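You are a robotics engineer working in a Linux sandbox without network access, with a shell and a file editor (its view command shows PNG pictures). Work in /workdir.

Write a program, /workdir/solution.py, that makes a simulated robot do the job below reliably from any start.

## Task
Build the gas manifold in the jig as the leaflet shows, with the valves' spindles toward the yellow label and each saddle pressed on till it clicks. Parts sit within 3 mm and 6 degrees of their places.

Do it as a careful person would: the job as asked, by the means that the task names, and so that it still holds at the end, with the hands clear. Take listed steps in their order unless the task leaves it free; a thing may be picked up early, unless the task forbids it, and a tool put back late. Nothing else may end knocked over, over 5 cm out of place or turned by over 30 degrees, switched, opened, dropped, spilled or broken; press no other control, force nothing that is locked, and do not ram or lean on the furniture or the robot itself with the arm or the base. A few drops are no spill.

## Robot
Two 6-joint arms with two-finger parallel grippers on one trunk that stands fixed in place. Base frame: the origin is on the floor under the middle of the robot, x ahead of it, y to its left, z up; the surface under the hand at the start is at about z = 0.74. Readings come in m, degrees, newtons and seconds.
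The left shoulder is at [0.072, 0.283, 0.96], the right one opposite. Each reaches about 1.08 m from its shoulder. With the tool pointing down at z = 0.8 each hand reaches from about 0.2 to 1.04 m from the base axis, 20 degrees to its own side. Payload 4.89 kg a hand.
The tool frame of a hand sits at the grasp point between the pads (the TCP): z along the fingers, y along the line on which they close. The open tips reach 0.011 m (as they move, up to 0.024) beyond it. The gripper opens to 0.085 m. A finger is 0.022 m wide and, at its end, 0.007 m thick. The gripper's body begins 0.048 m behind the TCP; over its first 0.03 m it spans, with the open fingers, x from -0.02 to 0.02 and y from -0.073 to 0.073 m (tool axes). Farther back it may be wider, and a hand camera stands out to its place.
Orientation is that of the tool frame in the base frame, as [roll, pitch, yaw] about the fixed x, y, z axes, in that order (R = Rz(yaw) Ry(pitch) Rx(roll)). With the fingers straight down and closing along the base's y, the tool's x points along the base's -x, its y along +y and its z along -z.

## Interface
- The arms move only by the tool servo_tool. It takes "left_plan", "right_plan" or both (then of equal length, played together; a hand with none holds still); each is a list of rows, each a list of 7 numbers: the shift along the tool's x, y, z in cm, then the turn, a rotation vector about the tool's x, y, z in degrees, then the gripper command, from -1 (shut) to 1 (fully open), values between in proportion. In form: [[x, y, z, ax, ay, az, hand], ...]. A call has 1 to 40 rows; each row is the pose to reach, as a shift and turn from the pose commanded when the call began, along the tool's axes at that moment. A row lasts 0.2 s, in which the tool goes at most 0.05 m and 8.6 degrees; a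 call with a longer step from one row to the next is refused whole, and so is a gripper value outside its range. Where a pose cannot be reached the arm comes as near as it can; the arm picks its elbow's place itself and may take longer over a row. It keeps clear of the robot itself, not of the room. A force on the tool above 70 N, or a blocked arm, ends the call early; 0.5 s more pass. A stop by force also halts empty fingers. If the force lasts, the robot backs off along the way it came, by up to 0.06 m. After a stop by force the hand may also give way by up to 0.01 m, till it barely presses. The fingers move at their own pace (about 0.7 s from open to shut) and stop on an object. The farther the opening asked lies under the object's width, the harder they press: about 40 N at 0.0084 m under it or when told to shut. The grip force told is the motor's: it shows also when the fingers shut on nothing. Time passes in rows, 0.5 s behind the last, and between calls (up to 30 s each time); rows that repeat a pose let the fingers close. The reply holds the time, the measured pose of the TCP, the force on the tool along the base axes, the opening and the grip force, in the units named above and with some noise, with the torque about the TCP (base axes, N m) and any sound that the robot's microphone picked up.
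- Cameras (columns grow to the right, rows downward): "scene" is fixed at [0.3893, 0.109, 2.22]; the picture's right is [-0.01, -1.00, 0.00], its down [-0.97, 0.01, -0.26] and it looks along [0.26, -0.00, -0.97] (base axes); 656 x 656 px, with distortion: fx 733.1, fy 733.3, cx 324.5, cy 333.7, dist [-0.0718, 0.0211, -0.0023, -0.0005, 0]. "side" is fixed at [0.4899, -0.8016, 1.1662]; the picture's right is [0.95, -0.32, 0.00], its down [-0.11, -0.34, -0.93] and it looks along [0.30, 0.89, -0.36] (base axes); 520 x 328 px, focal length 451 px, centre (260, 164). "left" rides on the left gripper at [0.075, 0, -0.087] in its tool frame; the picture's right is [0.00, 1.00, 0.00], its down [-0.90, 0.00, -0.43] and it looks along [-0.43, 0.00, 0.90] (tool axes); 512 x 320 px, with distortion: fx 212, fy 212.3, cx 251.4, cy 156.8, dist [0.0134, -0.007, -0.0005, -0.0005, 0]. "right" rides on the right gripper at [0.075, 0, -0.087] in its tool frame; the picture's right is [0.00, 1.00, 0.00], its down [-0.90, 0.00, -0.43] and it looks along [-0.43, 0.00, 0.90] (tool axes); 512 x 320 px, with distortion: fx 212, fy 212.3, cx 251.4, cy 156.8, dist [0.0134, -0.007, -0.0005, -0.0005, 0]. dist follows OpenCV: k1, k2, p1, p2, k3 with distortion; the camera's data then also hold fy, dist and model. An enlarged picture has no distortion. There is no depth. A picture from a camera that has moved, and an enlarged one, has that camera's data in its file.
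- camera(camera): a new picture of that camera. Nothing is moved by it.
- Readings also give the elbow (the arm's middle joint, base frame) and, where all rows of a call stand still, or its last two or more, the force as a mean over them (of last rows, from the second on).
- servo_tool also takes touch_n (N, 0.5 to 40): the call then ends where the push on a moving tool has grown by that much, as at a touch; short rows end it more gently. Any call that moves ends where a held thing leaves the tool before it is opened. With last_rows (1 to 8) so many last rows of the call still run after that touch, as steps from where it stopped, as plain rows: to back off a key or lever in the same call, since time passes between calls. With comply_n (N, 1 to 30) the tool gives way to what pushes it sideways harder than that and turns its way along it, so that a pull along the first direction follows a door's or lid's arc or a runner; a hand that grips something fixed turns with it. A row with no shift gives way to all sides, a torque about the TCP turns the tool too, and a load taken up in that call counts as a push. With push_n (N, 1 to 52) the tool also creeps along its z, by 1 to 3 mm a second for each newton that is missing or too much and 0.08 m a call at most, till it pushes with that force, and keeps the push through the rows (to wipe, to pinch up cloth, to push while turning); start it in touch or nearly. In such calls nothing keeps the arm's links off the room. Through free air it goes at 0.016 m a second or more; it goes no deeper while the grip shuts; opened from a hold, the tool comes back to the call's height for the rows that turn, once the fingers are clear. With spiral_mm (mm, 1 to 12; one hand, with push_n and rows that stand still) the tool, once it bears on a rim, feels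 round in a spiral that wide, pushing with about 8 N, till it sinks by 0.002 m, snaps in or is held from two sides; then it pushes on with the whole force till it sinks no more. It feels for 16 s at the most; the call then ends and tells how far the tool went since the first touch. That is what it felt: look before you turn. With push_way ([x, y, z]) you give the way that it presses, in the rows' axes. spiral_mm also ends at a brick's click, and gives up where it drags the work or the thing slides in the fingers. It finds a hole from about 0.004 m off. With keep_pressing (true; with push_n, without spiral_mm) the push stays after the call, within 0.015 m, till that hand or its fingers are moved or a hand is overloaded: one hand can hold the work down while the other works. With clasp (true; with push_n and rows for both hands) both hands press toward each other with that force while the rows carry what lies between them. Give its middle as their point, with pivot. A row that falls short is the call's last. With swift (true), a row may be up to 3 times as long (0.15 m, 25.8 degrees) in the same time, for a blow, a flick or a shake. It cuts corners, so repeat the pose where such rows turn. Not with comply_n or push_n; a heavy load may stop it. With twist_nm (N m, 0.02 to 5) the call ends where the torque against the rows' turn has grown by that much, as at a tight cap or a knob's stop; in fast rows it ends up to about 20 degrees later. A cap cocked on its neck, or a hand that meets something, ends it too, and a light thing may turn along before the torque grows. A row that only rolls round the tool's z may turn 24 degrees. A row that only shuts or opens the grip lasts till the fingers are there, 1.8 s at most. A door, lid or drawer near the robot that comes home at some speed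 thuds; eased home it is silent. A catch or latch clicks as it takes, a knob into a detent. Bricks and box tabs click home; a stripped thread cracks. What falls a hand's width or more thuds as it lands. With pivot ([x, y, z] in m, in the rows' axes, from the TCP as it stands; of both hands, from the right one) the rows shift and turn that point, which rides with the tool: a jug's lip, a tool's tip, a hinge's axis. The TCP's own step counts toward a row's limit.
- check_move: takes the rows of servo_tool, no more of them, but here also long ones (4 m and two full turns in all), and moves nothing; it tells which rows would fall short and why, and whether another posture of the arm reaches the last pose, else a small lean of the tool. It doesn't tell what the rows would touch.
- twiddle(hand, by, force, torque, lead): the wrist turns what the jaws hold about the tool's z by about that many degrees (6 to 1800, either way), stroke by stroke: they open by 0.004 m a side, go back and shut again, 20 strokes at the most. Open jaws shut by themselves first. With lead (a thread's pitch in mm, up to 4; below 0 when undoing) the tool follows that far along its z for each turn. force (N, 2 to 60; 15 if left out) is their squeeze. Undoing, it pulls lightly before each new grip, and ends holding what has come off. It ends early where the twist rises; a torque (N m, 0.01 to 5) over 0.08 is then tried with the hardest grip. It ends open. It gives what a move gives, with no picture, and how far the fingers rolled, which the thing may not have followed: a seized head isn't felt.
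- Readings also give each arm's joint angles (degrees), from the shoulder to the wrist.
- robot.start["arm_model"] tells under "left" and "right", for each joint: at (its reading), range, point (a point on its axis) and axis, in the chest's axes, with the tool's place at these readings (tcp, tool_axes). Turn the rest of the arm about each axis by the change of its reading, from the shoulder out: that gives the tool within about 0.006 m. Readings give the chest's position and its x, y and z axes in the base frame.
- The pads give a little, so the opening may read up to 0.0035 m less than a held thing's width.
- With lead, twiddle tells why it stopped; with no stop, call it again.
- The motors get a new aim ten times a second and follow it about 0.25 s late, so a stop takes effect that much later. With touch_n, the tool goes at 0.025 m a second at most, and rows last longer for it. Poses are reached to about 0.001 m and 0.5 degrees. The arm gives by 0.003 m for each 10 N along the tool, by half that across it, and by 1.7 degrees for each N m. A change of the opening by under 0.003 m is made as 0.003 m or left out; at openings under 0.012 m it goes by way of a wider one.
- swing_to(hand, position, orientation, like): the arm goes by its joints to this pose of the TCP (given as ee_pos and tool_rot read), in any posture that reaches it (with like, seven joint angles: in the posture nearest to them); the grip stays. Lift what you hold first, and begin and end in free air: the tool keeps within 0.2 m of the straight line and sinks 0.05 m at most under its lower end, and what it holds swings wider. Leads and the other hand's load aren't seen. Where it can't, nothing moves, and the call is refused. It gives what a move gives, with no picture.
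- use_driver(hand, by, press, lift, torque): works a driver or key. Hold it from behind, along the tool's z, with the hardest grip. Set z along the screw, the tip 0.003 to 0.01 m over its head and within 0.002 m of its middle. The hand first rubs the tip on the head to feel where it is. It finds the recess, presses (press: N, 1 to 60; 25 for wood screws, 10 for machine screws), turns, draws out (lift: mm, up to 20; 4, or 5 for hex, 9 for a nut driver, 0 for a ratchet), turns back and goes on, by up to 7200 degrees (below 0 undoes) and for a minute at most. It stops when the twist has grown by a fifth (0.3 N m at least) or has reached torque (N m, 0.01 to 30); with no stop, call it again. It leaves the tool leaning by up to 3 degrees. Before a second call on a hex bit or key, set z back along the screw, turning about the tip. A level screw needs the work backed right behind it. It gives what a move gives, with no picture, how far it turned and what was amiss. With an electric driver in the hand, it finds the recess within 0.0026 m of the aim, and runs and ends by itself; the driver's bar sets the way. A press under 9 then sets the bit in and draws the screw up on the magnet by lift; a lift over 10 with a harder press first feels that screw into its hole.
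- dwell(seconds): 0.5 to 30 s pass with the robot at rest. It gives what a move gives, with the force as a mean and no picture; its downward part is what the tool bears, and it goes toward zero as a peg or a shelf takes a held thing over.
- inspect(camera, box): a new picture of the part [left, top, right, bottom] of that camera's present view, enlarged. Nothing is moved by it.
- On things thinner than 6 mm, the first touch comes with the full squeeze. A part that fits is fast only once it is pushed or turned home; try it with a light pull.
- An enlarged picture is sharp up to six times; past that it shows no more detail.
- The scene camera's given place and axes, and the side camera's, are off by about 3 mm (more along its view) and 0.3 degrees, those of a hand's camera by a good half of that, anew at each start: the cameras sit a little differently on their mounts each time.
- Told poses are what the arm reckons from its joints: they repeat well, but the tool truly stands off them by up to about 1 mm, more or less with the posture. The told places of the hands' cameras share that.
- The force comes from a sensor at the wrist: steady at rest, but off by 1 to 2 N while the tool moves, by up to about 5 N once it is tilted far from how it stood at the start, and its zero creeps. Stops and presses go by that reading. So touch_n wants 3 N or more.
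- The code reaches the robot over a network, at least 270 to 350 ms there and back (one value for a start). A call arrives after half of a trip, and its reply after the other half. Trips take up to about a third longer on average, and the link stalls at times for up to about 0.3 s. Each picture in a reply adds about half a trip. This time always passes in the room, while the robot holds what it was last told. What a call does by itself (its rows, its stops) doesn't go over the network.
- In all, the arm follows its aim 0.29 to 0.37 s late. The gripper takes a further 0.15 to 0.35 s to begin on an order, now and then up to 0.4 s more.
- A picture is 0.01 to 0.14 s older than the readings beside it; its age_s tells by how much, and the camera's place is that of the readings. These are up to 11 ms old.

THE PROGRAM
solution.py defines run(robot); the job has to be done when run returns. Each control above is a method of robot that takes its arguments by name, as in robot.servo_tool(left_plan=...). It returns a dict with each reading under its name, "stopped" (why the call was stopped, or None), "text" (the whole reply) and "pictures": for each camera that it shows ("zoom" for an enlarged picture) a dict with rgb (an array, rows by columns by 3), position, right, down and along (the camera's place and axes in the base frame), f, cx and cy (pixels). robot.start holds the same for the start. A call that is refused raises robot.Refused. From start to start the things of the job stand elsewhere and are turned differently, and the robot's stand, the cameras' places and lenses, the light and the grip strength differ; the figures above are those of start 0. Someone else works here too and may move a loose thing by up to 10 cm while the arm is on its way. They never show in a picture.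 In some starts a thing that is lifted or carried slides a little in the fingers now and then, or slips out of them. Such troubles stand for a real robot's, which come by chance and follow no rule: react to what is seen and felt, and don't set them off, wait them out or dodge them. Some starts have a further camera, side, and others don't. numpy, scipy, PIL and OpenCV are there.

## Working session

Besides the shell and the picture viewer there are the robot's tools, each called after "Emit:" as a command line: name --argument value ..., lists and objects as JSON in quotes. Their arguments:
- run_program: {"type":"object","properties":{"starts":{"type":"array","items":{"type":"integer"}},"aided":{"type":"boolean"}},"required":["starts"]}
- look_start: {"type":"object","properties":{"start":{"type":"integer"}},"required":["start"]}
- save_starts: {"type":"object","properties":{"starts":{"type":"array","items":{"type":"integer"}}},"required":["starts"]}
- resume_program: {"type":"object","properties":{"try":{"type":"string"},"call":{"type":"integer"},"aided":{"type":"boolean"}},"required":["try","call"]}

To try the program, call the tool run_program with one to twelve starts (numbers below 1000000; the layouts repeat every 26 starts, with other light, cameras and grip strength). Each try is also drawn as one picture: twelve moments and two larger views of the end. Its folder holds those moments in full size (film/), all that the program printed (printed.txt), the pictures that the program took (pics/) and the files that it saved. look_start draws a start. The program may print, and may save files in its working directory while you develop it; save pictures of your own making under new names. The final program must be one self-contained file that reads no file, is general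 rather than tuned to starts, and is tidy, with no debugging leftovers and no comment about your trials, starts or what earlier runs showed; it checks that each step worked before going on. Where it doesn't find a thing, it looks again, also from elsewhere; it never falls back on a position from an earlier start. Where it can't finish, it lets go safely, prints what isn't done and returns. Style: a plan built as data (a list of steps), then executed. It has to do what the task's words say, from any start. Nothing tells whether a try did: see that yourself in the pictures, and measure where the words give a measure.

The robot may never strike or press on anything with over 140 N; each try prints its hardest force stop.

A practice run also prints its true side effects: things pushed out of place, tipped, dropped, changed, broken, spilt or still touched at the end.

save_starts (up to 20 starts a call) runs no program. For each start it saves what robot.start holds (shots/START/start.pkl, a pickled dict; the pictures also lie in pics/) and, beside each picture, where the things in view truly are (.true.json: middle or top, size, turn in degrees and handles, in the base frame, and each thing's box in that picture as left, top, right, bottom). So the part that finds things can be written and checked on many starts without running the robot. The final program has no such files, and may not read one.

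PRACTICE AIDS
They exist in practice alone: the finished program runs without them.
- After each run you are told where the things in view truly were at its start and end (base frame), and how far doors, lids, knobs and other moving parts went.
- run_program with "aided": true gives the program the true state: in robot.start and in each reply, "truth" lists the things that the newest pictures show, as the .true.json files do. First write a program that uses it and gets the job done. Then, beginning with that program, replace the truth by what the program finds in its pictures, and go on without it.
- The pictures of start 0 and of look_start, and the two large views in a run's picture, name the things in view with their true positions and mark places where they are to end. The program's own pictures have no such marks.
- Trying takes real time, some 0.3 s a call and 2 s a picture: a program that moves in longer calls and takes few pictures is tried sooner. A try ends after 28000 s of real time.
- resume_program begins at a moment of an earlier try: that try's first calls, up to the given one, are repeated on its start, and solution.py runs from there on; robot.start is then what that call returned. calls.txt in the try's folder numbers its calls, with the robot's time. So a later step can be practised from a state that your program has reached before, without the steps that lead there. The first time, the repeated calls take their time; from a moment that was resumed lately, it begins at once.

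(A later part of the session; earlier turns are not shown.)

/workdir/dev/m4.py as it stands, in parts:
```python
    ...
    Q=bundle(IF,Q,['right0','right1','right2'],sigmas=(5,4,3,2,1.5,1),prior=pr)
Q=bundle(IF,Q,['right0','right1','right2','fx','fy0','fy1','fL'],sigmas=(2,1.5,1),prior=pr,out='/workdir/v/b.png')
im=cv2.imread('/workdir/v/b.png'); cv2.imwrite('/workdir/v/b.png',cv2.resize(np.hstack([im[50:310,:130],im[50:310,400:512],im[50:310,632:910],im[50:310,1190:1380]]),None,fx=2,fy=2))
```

View /workdir/v/a.png

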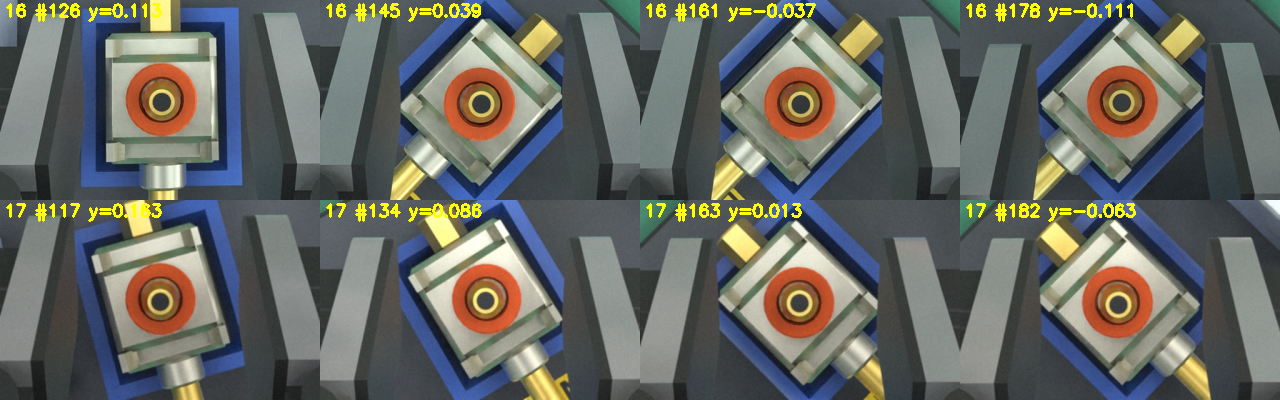

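Emit:
run_program --starts '[19,20,21,22,23,24,25]'

```text
start 19: the program ran to its end; ended at 752 s after 296 calls; force stops 0; side effects: none; picture: runs/041_start19/film.png
truly, at the start (base frame, m): short manifold pipe middle [0.697, 0.12, 0.769], turned -87.0 degrees; clip-on valve middle [0.872, 0.523, 0.758], turned 80.0 degrees; valve seal middle [0.869, -0.239, 0.762], turned -87.0 degrees; clip-on valve middle [0.938, 0.288, 0.758], turned -21.0 degrees; valve seal middle [0.87, -0.281, 0.762], turned -87.0 degrees; clip-on valve middle [0.984, 0.105, 0.758], turned 33.0 degrees; valve seal middle [0.872, -0.323, 0.762], turned -87.0 degrees; clip-on valve middle [0.945, 0.396, 0.758], turned -88.0 degrees; valve seal middle [0.874, -0.365, 0.762], turned -87.0 degrees; spring saddle middle [0.782, -0.27, 0.748], turned 8.0 degrees; spring saddle middle [0.929, -0.043, 0.748], turned 106.0 degrees; spring saddle middle [0.745, -0.404, 0.748], turned 29.0 degrees; spring saddle middle [0.977, -0.324, 0.748], turned -45.0 degrees
truly, at the end (base frame, m): short manifold pipe middle [0.83, 0.055, 0.813], turned -90.0 degrees; clip-on valve middle [0.819, 0.138, 0.774], turned -90.0 degrees; valve seal middle [0.831, -0.012, 0.784], turned 147.0 degrees; clip-on valve middle [0.82, 0.212, 0.774], turned -90.0 degrees; valve seal middle [0.831, 0.213, 0.784], turned 54.0 degrees; clip-on valve middle [0.82, -0.012, 0.774], turned -90.0 degrees; valve seal middle [0.83, 0.138, 0.784], turned -12.0 degrees; clip-on valve middle [0.82, 0.062, 0.774], turned -90.0 degrees; valve seal middle [0.831, 0.062, 0.784], turned -61.0 degrees; spring saddle middle [0.83, 0.138, 0.791], turned -90.0 degrees; spring saddle middle [0.831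, -0.012, 0.791], turned 90.0 degrees; spring saddle middle [0.831, 0.212, 0.791], turned -90.0 degrees; spring saddle middle [0.831, 0.062, 0.791], turned 90.0 degrees

start 20: the program ran to its end; ended at 823 s after 370 calls; force stops 0; side effects: none; picture: runs/041_start20/film.png
truly, at the start (base frame, m): short manifold pipe middle [0.715, 0.05, 0.769], turned -110.0 degrees; clip-on valve middle [0.961, 0.182, 0.758], turned 91.0 degrees; valve seal middle [0.893, -0.24, 0.762], turned -76.0 degrees; clip-on valve middle [0.816, 0.403, 0.758], turned 30.0 degrees; valve seal middle [0.903, -0.281, 0.762], turned -76.0 degrees; clip-on valve middle [0.94, 0.347, 0.758], turned -149.0 degrees; valve seal middle [0.913, -0.322, 0.762], turned -76.0 degrees; clip-on valve middle [0.988, 0.075, 0.758], turned -71.0 degrees; valve seal middle [0.923, -0.363, 0.762], turned -76.0 degrees; spring saddle middle [0.897, -0.447, 0.748], turned -126.0 degrees; spring saddle middle [0.685, -0.257, 0.748], turned -103.0 degrees; spring saddle middle [0.657, -0.365, 0.748], turned 35.0 degrees; spring saddle middle [0.785, -0.362, 0.748], turned -74.0 degrees; seal board middle [0.908, -0.302, 0.751], turned -76.0 degrees
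truly, at the end (base frame, m): short manifold pipe middle [0.83, -0.046, 0.813], turned -90.0 degrees; clip-on valve middle [0.82, -0.038, 0.774], turned -90.0 degrees; clip-on valve middle [0.819, 0.037, 0.774], turned -90.0 degrees; valve seal middle [0.83, -0.113, 0.784], turned -94.0 degrees; clip-on valve middle [0.819, 0.112, 0.774], turned -90.0 degrees; valve seal middle [0.83, 0.037, 0.784], turned 150.0 degrees; clip-on valve middle [0.819, -0.113, 0.774], turned -89.0 degrees; spring saddle middle [0.83, -0.113, 0.791], turned 90.0 degrees; spring saddle middle [0.83, 0.112, 0.791], turned 90.0 degrees; spring saddle middle [0.83, 0.037, 0.791], turned -90.0 degrees; spring saddle middle [0.831, -0.038, 0.791], turned -90.0 degrees
valve 4 in its nest: the valve isn't where it was
saddle 3 over its valve: stopped in row 5 (right hand): the held thing left the tool; the commanded pose is now the measured one

start 21: the program ran to its end; ended at 937 s after 345 calls; force stops 0; side effects: none; picture: runs/041_start21/film.png
truly, at the start (base frame, m): short manifold pipe middle [0.706, 0.15, 0.769], turned -92.0 degrees; clip-on valve middle [0.811, 0.388, 0.758], turned -100.0 degrees; valve seal middle [0.917, -0.152, 0.762], turned -100.0 degrees; clip-on valve middle [0.892, 0.361, 0.758], turned -28.0 degrees; valve seal middle [0.91, -0.194, 0.762], turned -100.0 degrees; clip-on valve middle [0.993, 0.219, 0.758], turned -172.0 degrees; valve seal middle [0.903, -0.235, 0.762], turned -100.0 degrees; clip-on valve middle [0.885, 0.477, 0.758], turned 25.0 degrees; valve seal middle [0.896, -0.276, 0.762], turned -100.0 degrees; spring saddle middle [0.862, -0.361, 0.748], turned -58.0 degrees; spring saddle middle [0.666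, -0.181, 0.748], turned 169.0 degrees; spring saddle middle [1.069, -0.238, 0.748], turned 43.0 degrees; spring saddle middle [0.988, 0.021, 0.748], turned -56.0 degrees; seal board middle [0.907, -0.214, 0.751], turned -100.0 degrees
truly, at the end (base frame, m): short manifold pipe middle [0.83, 0.054, 0.813], turned -90.0 degrees; clip-on valve middle [0.82, 0.062, 0.774], turned -90.0 degrees; valve seal middle [0.83, 0.213, 0.784], turned 7.0 degrees; clip-on valve middle [0.819, 0.213, 0.774], turned -90.0 degrees; valve seal middle [0.831, -0.013, 0.784], turned 21.0 degrees; clip-on valve middle [0.819, -0.013, 0.774], turned -90.0 degrees; valve seal middle [0.83, 0.137, 0.784], turned -45.0 degrees; clip-on valve middle [0.819, 0.137, 0.774], turned -90.0 degrees; valve seal middle [0.83, 0.062, 0.784], turned 154.0 degrees; spring saddle middle [0.83, 0.213, 0.791], turned -90.0 degrees; spring saddle middle [0.83, -0.013, 0.791], turned 90.0 degrees; spring saddle middle [0.83, 0.137, 0.791], turned -90.0 degrees; spring saddle middle [0.831, 0.062, 0.791], turned 90.0 degrees
seal 1 on its spigot: stopped in row 20 (right hand): the held thing left the tool; the commanded pose is now the measured one
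seal 4 on its spigot: the hand met something on its way to the seal
seal 4 on its spigot: stopped in row 2 (left hand): the held thing left the tool; the commanded pose is now the measured one

start 22: the program ran to its end; ended at 747 s after 288 calls; force stops 0; side effects: none; picture: runs/041_start22/film.png
truly, at the start (base frame, m): short manifold pipe middle [0.703, 0.32, 0.769], turned 78.0 degrees; clip-on valve middle [0.981, 0.293, 0.758], turned -32.0 degrees; valve seal middle [0.933, -0.126, 0.762], turned -124.0 degrees; clip-on valve middle [0.875, 0.513, 0.758], turned 25.0 degrees; valve seal middle [0.91, -0.161, 0.762], turned -124.0 degrees; clip-on valve middle [0.949, 0.584, 0.758], turned 24.0 degrees; valve seal middle [0.887, -0.196, 0.762], turned -124.0 degrees; clip-on valve middle [0.952, 0.169, 0.758], turned -166.0 degrees; valve seal middle [0.864, -0.231, 0.762], turned -124.0 degrees; spring saddle middle [0.977, -0.047, 0.748], turned 99.0 degrees; spring saddle middle [0.776, -0.272, 0.748], turned 51.0 degrees; spring saddle middle [0.753, -0.031, 0.748], turned -44.0 degrees; spring saddle middle [0.748, -0.194, 0.748], turned 52.0 degrees
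truly, at the end (base frame, m): short manifold pipe middle [0.83, 0.155, 0.813], turned -90.0 degrees; clip-on valve middle [0.819, 0.162, 0.774], turned -89.0 degrees; valve seal middle [0.83, 0.238, 0.784], turned -155.0 degrees; clip-on valve middle [0.819, 0.238, 0.774], turned -90.0 degrees; valve seal middle [0.831, 0.312, 0.784], turned -13.0 degrees; clip-on valve middle [0.82, 0.312, 0.774], turned -90.0 degrees; valve seal middle [0.831, 0.087, 0.784], turned -120.0 degrees; clip-on valve middle [0.82, 0.087, 0.774], turned -90.0 degrees; spring saddle middle [0.831, 0.087, 0.791], turned 90.0 degrees; spring saddle middle [0.83, 0.238, 0.791], turned -89.0 degrees; spring saddle middle [0.831, 0.312, 0.791], turned -90.0 degrees; spring saddle middle [0.83, 0.163, 0.791], turned -90.0 degrees
valve 3 in its nest: the valve isn't where it was

start 23: the program ran to its end; ended at 710 s after 292 calls; force stops 0; side effects: none; picture: runs/041_start23/film.png
truly, at the start (base frame, m): short manifold pipe middle [0.727, -0.042, 0.769], turned -84.0 degrees; clip-on valve middle [0.934, 0.339, 0.758], turned -51.0 degrees; valve seal middle [0.929, -0.19, 0.762], turned -75.0 degrees; clip-on valve middle [0.766, 0.261, 0.758], turned 20.0 degrees; valve seal middle [0.939, -0.23, 0.762], turned -75.0 degrees; clip-on valve middle [0.893, 0.449, 0.758], turned -92.0 degrees; valve seal middle [0.95, -0.271, 0.762], turned -75.0 degrees; clip-on valve middle [0.95, 0.145, 0.758], turned -114.0 degrees; valve seal middle [0.961, -0.311, 0.762], turned -75.0 degrees; spring saddle middle [0.801, -0.291, 0.748], turned -104.0 degrees; spring saddle middle [0.839, -0.198, 0.748], turned -144.0 degrees; spring saddle middle [0.647, -0.418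, 0.748], turned 33.0 degrees; spring saddle middle [0.644, -0.089, 0.748], turned -55.0 degrees
truly, at the end (base frame, m): short manifold pipe middle [0.83, 0.004, 0.813], turned -90.0 degrees; clip-on valve middle [0.82, 0.162, 0.774], turned -90.0 degrees; clip-on valve middle [0.82, 0.087, 0.774], turned -90.0 degrees; valve seal middle [0.83, 0.162, 0.784], turned -91.0 degrees; clip-on valve middle [0.819, 0.013, 0.774], turned -90.0 degrees; valve seal middle [0.83, 0.087, 0.784], turned -74.0 degrees; clip-on valve middle [0.82, -0.062, 0.774], turned -90.0 degrees; valve seal middle [0.83, 0.013, 0.784], turned 164.0 degrees; spring saddle middle [0.831, -0.062, 0.791], turned 90.0 degrees; spring saddle middle [0.831, 0.162, 0.791], turned 90.0 degrees; spring saddle middle [0.83, 0.013, 0.791], turned -90.0 degrees; spring saddle middle [0.831, 0.087, 0.791], turned 90.0 degrees

start 24: the program ran to its end; ended at 856 s after 353 calls; force stops 0; side effects: none; picture: runs/041_start24/film.png
truly, at the start (base frame, m): short manifold pipe middle [0.688, 0.031, 0.769], turned -82.0 degrees; clip-on valve middle [0.884, 0.289, 0.758], turned -164.0 degrees; valve seal middle [0.935, -0.271, 0.762], turned -83.0 degrees; clip-on valve middle [0.796, 0.327, 0.758], turned -50.0 degrees; valve seal middle [0.94, -0.313, 0.762], turned -83.0 degrees; clip-on valve middle [1.076, 0.309, 0.758], turned -10.0 degrees; valve seal middle [0.945, -0.354, 0.762], turned -83.0 degrees; clip-on valve middle [0.953, 0.103, 0.758], turned -104.0 degrees; valve seal middle [0.95, -0.396, 0.762], turned -83.0 degrees; spring saddle middle [0.829, -0.249, 0.748], turned 170.0 degrees; spring saddle middle [0.753, -0.252, 0.748], turned -84.0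 degrees; spring saddle middle [0.963, -0.497, 0.748], turned 92.0 degrees; spring saddle middle [0.942, -0.122, 0.748], turned -51.0 degrees
truly, at the end (base frame, m): short manifold pipe middle [0.829, -0.045, 0.813], turned -90.0 degrees; clip-on valve middle [0.819, 0.038, 0.774], turned -90.0 degrees; valve seal middle [0.83, 0.113, 0.784], turned -158.0 degrees; clip-on valve middle [0.819, 0.112, 0.774], turned -89.0 degrees; valve seal middle [0.83, -0.112, 0.784], turned 23.0 degrees; clip-on valve middle [0.819, -0.112, 0.774], turned -91.0 degrees; valve seal middle [0.83, 0.038, 0.784], turned 22.0 degrees; clip-on valve middle [0.819, -0.038, 0.774], turned -90.0 degrees; valve seal middle [0.83, -0.038, 0.784], turned 45.0 degrees; spring saddle middle [0.83, 0.038, 0.791], turned -90.0 degrees; spring saddle middle [0.83, 0.113, 0.791], turned -90.0 degrees; spring saddle middle [0.83, -0.038, 0.791], turned -90.0 degrees; spring saddle middle [0.83, -0.112, 0.791], turned 90.0 degrees
saddle 3 over its valve: stopped in row 5 (right hand): the held thing left the tool; the commanded pose is now the measured one

start 25: the program ran to its end; ended at 826 s after 354 calls; force stops 0; side effects: none; picture: runs/041_start25/film.png
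truly, at the start (base frame, m): short manifold pipe middle [0.688, 0.089, 0.769], turned -98.0 degrees; clip-on valve middle [0.905, 0.459, 0.758], turned -101.0 degrees; valve seal middle [0.916, -0.18, 0.762], turned -108.0 degrees; clip-on valve middle [0.903, 0.243, 0.758], turned 5.0 degrees; valve seal middle [0.903, -0.22, 0.762], turned -108.0 degrees; clip-on valve middle [0.763, 0.446, 0.758], turned 137.0 degrees; valve seal middle [0.89, -0.26, 0.762], turned -108.0 degrees; clip-on valve middle [0.932, 0.366, 0.758], turned -44.0 degrees; valve seal middle [0.877, -0.3, 0.762], turned -108.0 degrees; spring saddle middle [0.991, -0.111, 0.748], turned 14.0 degrees; spring saddle middle [1.009, -0.196, 0.748], turned 178.0 degrees; spring saddle middle [0.71, -0.261, 0.748], turned 139.0 degrees; spring saddle middle [0.69, -0.375, 0.748], turned 146.0 degrees; seal board middle [0.896, -0.24, 0.751], turned -108.0 degrees
truly, at the end (base frame, m): short manifold pipe middle [0.83, 0.055, 0.813], turned -90.0 degrees; clip-on valve middle [0.819, 0.062, 0.774], turned -90.0 degrees; valve seal middle [0.831, 0.138, 0.784], turned -89.0 degrees; clip-on valve middle [0.819, -0.013, 0.774], turned -90.0 degrees; valve seal middle [0.83, -0.013, 0.784], turned -78.0 degrees; clip-on valve middle [0.819, 0.212, 0.774], turned -90.0 degrees; valve seal middle [0.83, 0.062, 0.784], turned 71.0 degrees; clip-on valve middle [0.82, 0.138, 0.774], turned -90.0 degrees; valve seal middle [0.83, 0.212, 0.784], turned 75.0 degrees; spring saddle middle [0.83, 0.062, 0.791], turned -90.0 degrees; spring saddle middle [0.83, -0.013, 0.791], turned 90.0 degrees; spring saddle middle [0.83, 0.212, 0.791], turned -90.0 degrees; spring saddle middle [0.831, 0.138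, 0.791], turned -90.0 degrees
saddle 3 over its valve: the saddle isn't where it was
```

```bash
cd /workdir; python3 dev/seats2.py 041_start20 041_start22 041_start23
python3 - <<'E'
import cv2, numpy as np, glob
ims=[]
for s in range(13,26):
    d=glob.glob('/workdir/runs/04[01]_start%d'%s)[0]
    f=sorted(glob.glob(d+'/film/11_*.png'))[0]
    im=cv2.imread(f); h,w=im.shape[:2]
    im=cv2.resize(im,(320,int(320*h/w)),interpolation=cv2.INTER_AREA)
    c=np.zeros((320,320,3),np.uint8); c[:min(320,im.shape[0])]=im[:320]
    cv2.putText(c,str(s),(4,18),0,0.7,(0,255,255),2); ims.append(c)
while len(ims)%5: ims.append(np.zeros((320,320,3),np.uint8))
cv2.imwrite('/workdir/v/b.png',np.vstack([np.hstack(ims[i:i+5]) for i in range(0,len(ims),5)]))
E
```

```text
(no output)
```

View /workdir/v/a.png

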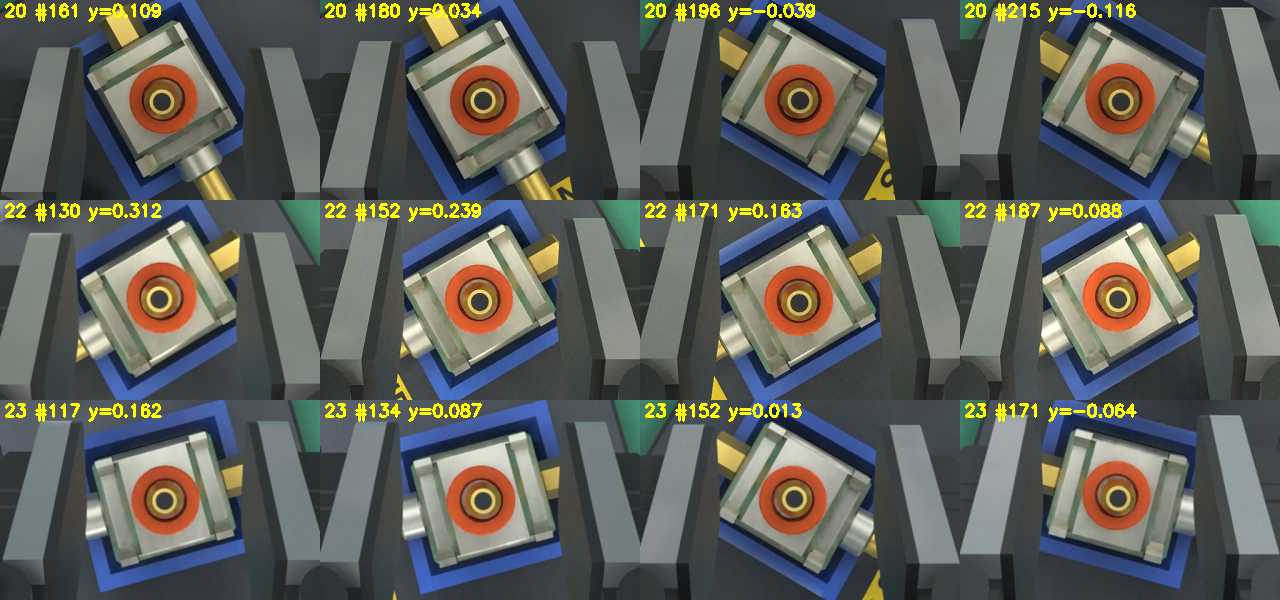

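View /workdir/v/b.png

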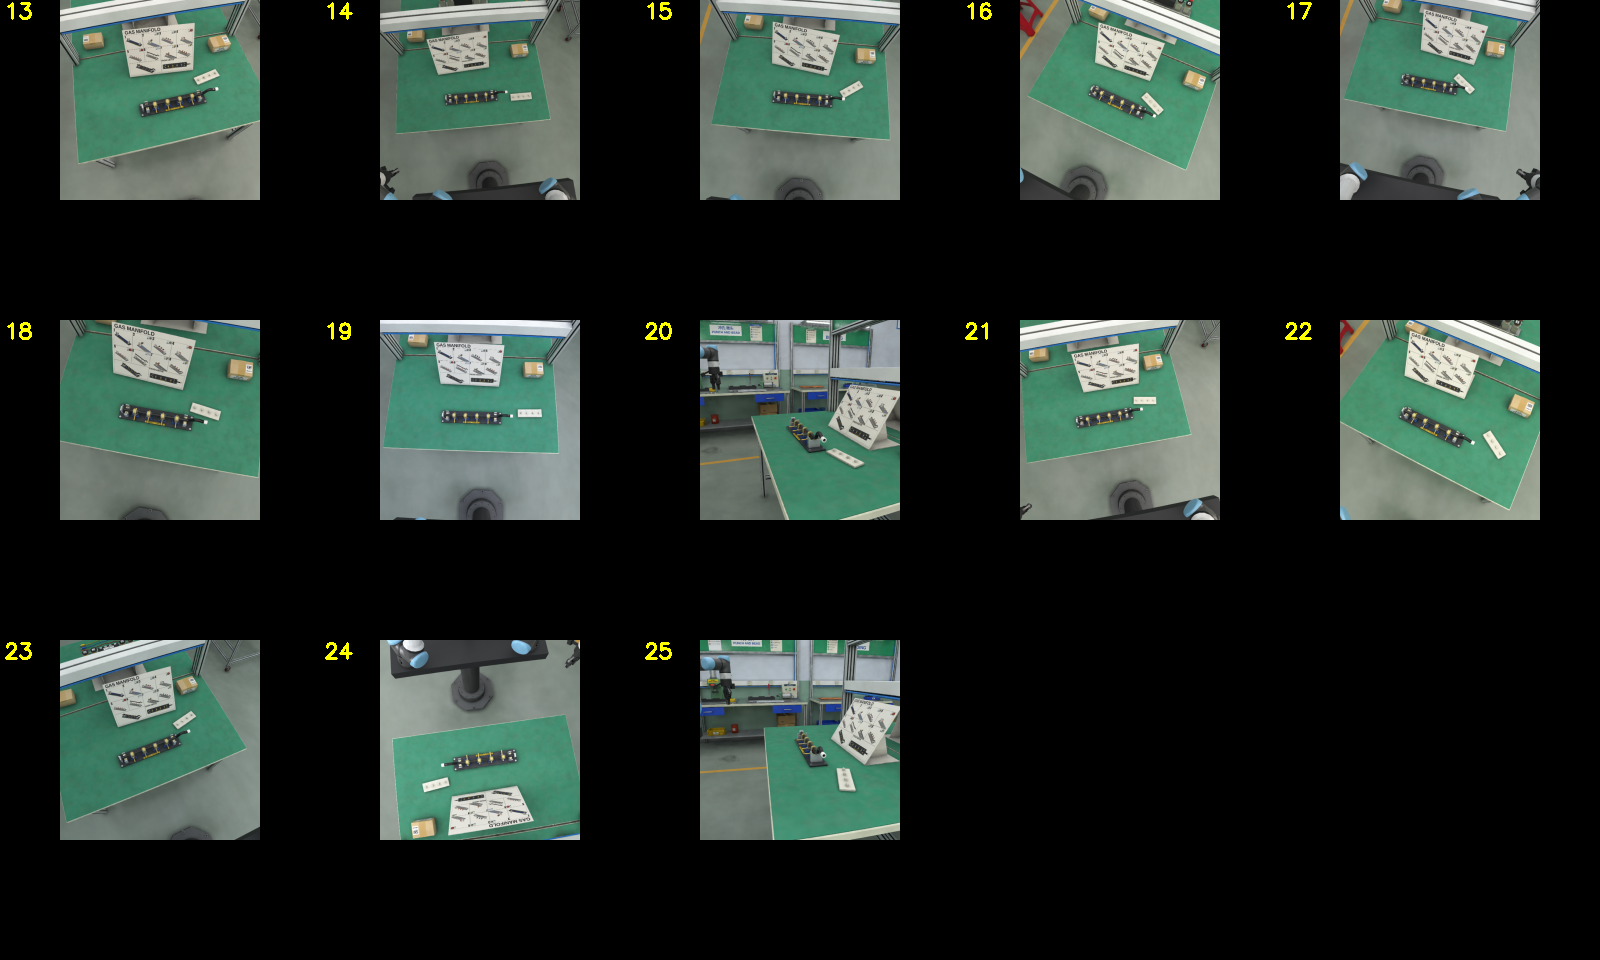

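```bash
cd /workdir && for d in runs/040_start* runs/041_start*; do cmp -s solution.py $d/solution.py && s=same || s=DIFFERENT; echo "== $d $s"; cut -c1-130 $d/printed.txt; done; grep -nE "open\(|pickle|truth|LOG|KEEP|imwrite|\.save\(" solution.py; grep -n "^import\|^from" solution.py
```

```text
== runs/040_start13 same
valve 1 in its nest: the valve isn't where it was
pipe on the valves: stopped in row 4 (right hand): the held thing left the tool; the commanded pose is now the measured one
pipe on the valves: the pipe wouldn't go into its place
saddle 4 over its valve: stopped in row 13 (right hand): the held thing left the tool; the commanded pose is now the measured one
== runs/040_start14 same
valve 4 in its nest: stopped in row 2 (left hand): the held thing left the tool; the commanded pose is now the measured one
saddle 4 over its valve: stopped in row 15 (right hand): the held thing left the tool; the commanded pose is now the measured one
== runs/040_start15 same
seal 3 on its spigot: stopped in row 2 (right hand): the held thing left the tool; the commanded pose is now the measured one
== runs/040_start16 same
valve 1 in its nest: the valve isn't where it was
== runs/040_start17 same
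saddle 1 over its valve: the fingers didn't shut on the saddle as they should
== runs/040_start18 same
== runs/041_start19 same
== runs/041_start20 same
valve 4 in its nest: the valve isn't where it was
saddle 3 over its valve: stopped in row 5 (right hand): the held thing left the tool; the commanded pose is now the measured one
== runs/041_start21 same
seal 1 on its spigot: stopped in row 20 (right hand): the held thing left the tool; the commanded pose is now the measured one
seal 4 on its spigot: the hand met something on its way to the seal
seal 4 on its spigot: stopped in row 2 (left hand): the held thing left the tool; the commanded pose is now the measured one
== runs/041_start22 same
valve 3 in its nest: the valve isn't where it was
== runs/041_start23 same
== runs/041_start24 same
saddle 3 over its valve: stopped in row 5 (right hand): the held thing left the tool; the commanded pose is now the measured one
== runs/041_start25 same
saddle 3 over its valve: the saddle isn't where it was
1353:    def into_the_open(self):
1400:                rough = planner.into_the_open()
1404:        if leg := planner.into_the_open():
8:import itertools
9:from collections import Counter, namedtuple
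10:from contextlib import suppress
11:from functools import lru_cache
13:import cv2
14:import numpy as np
15:from scipy.ndimage import gaussian_filter1d, map_coordinates
16:from scipy.spatial import ConvexHull
17:from scipy.spatial.transform import Rotation
```

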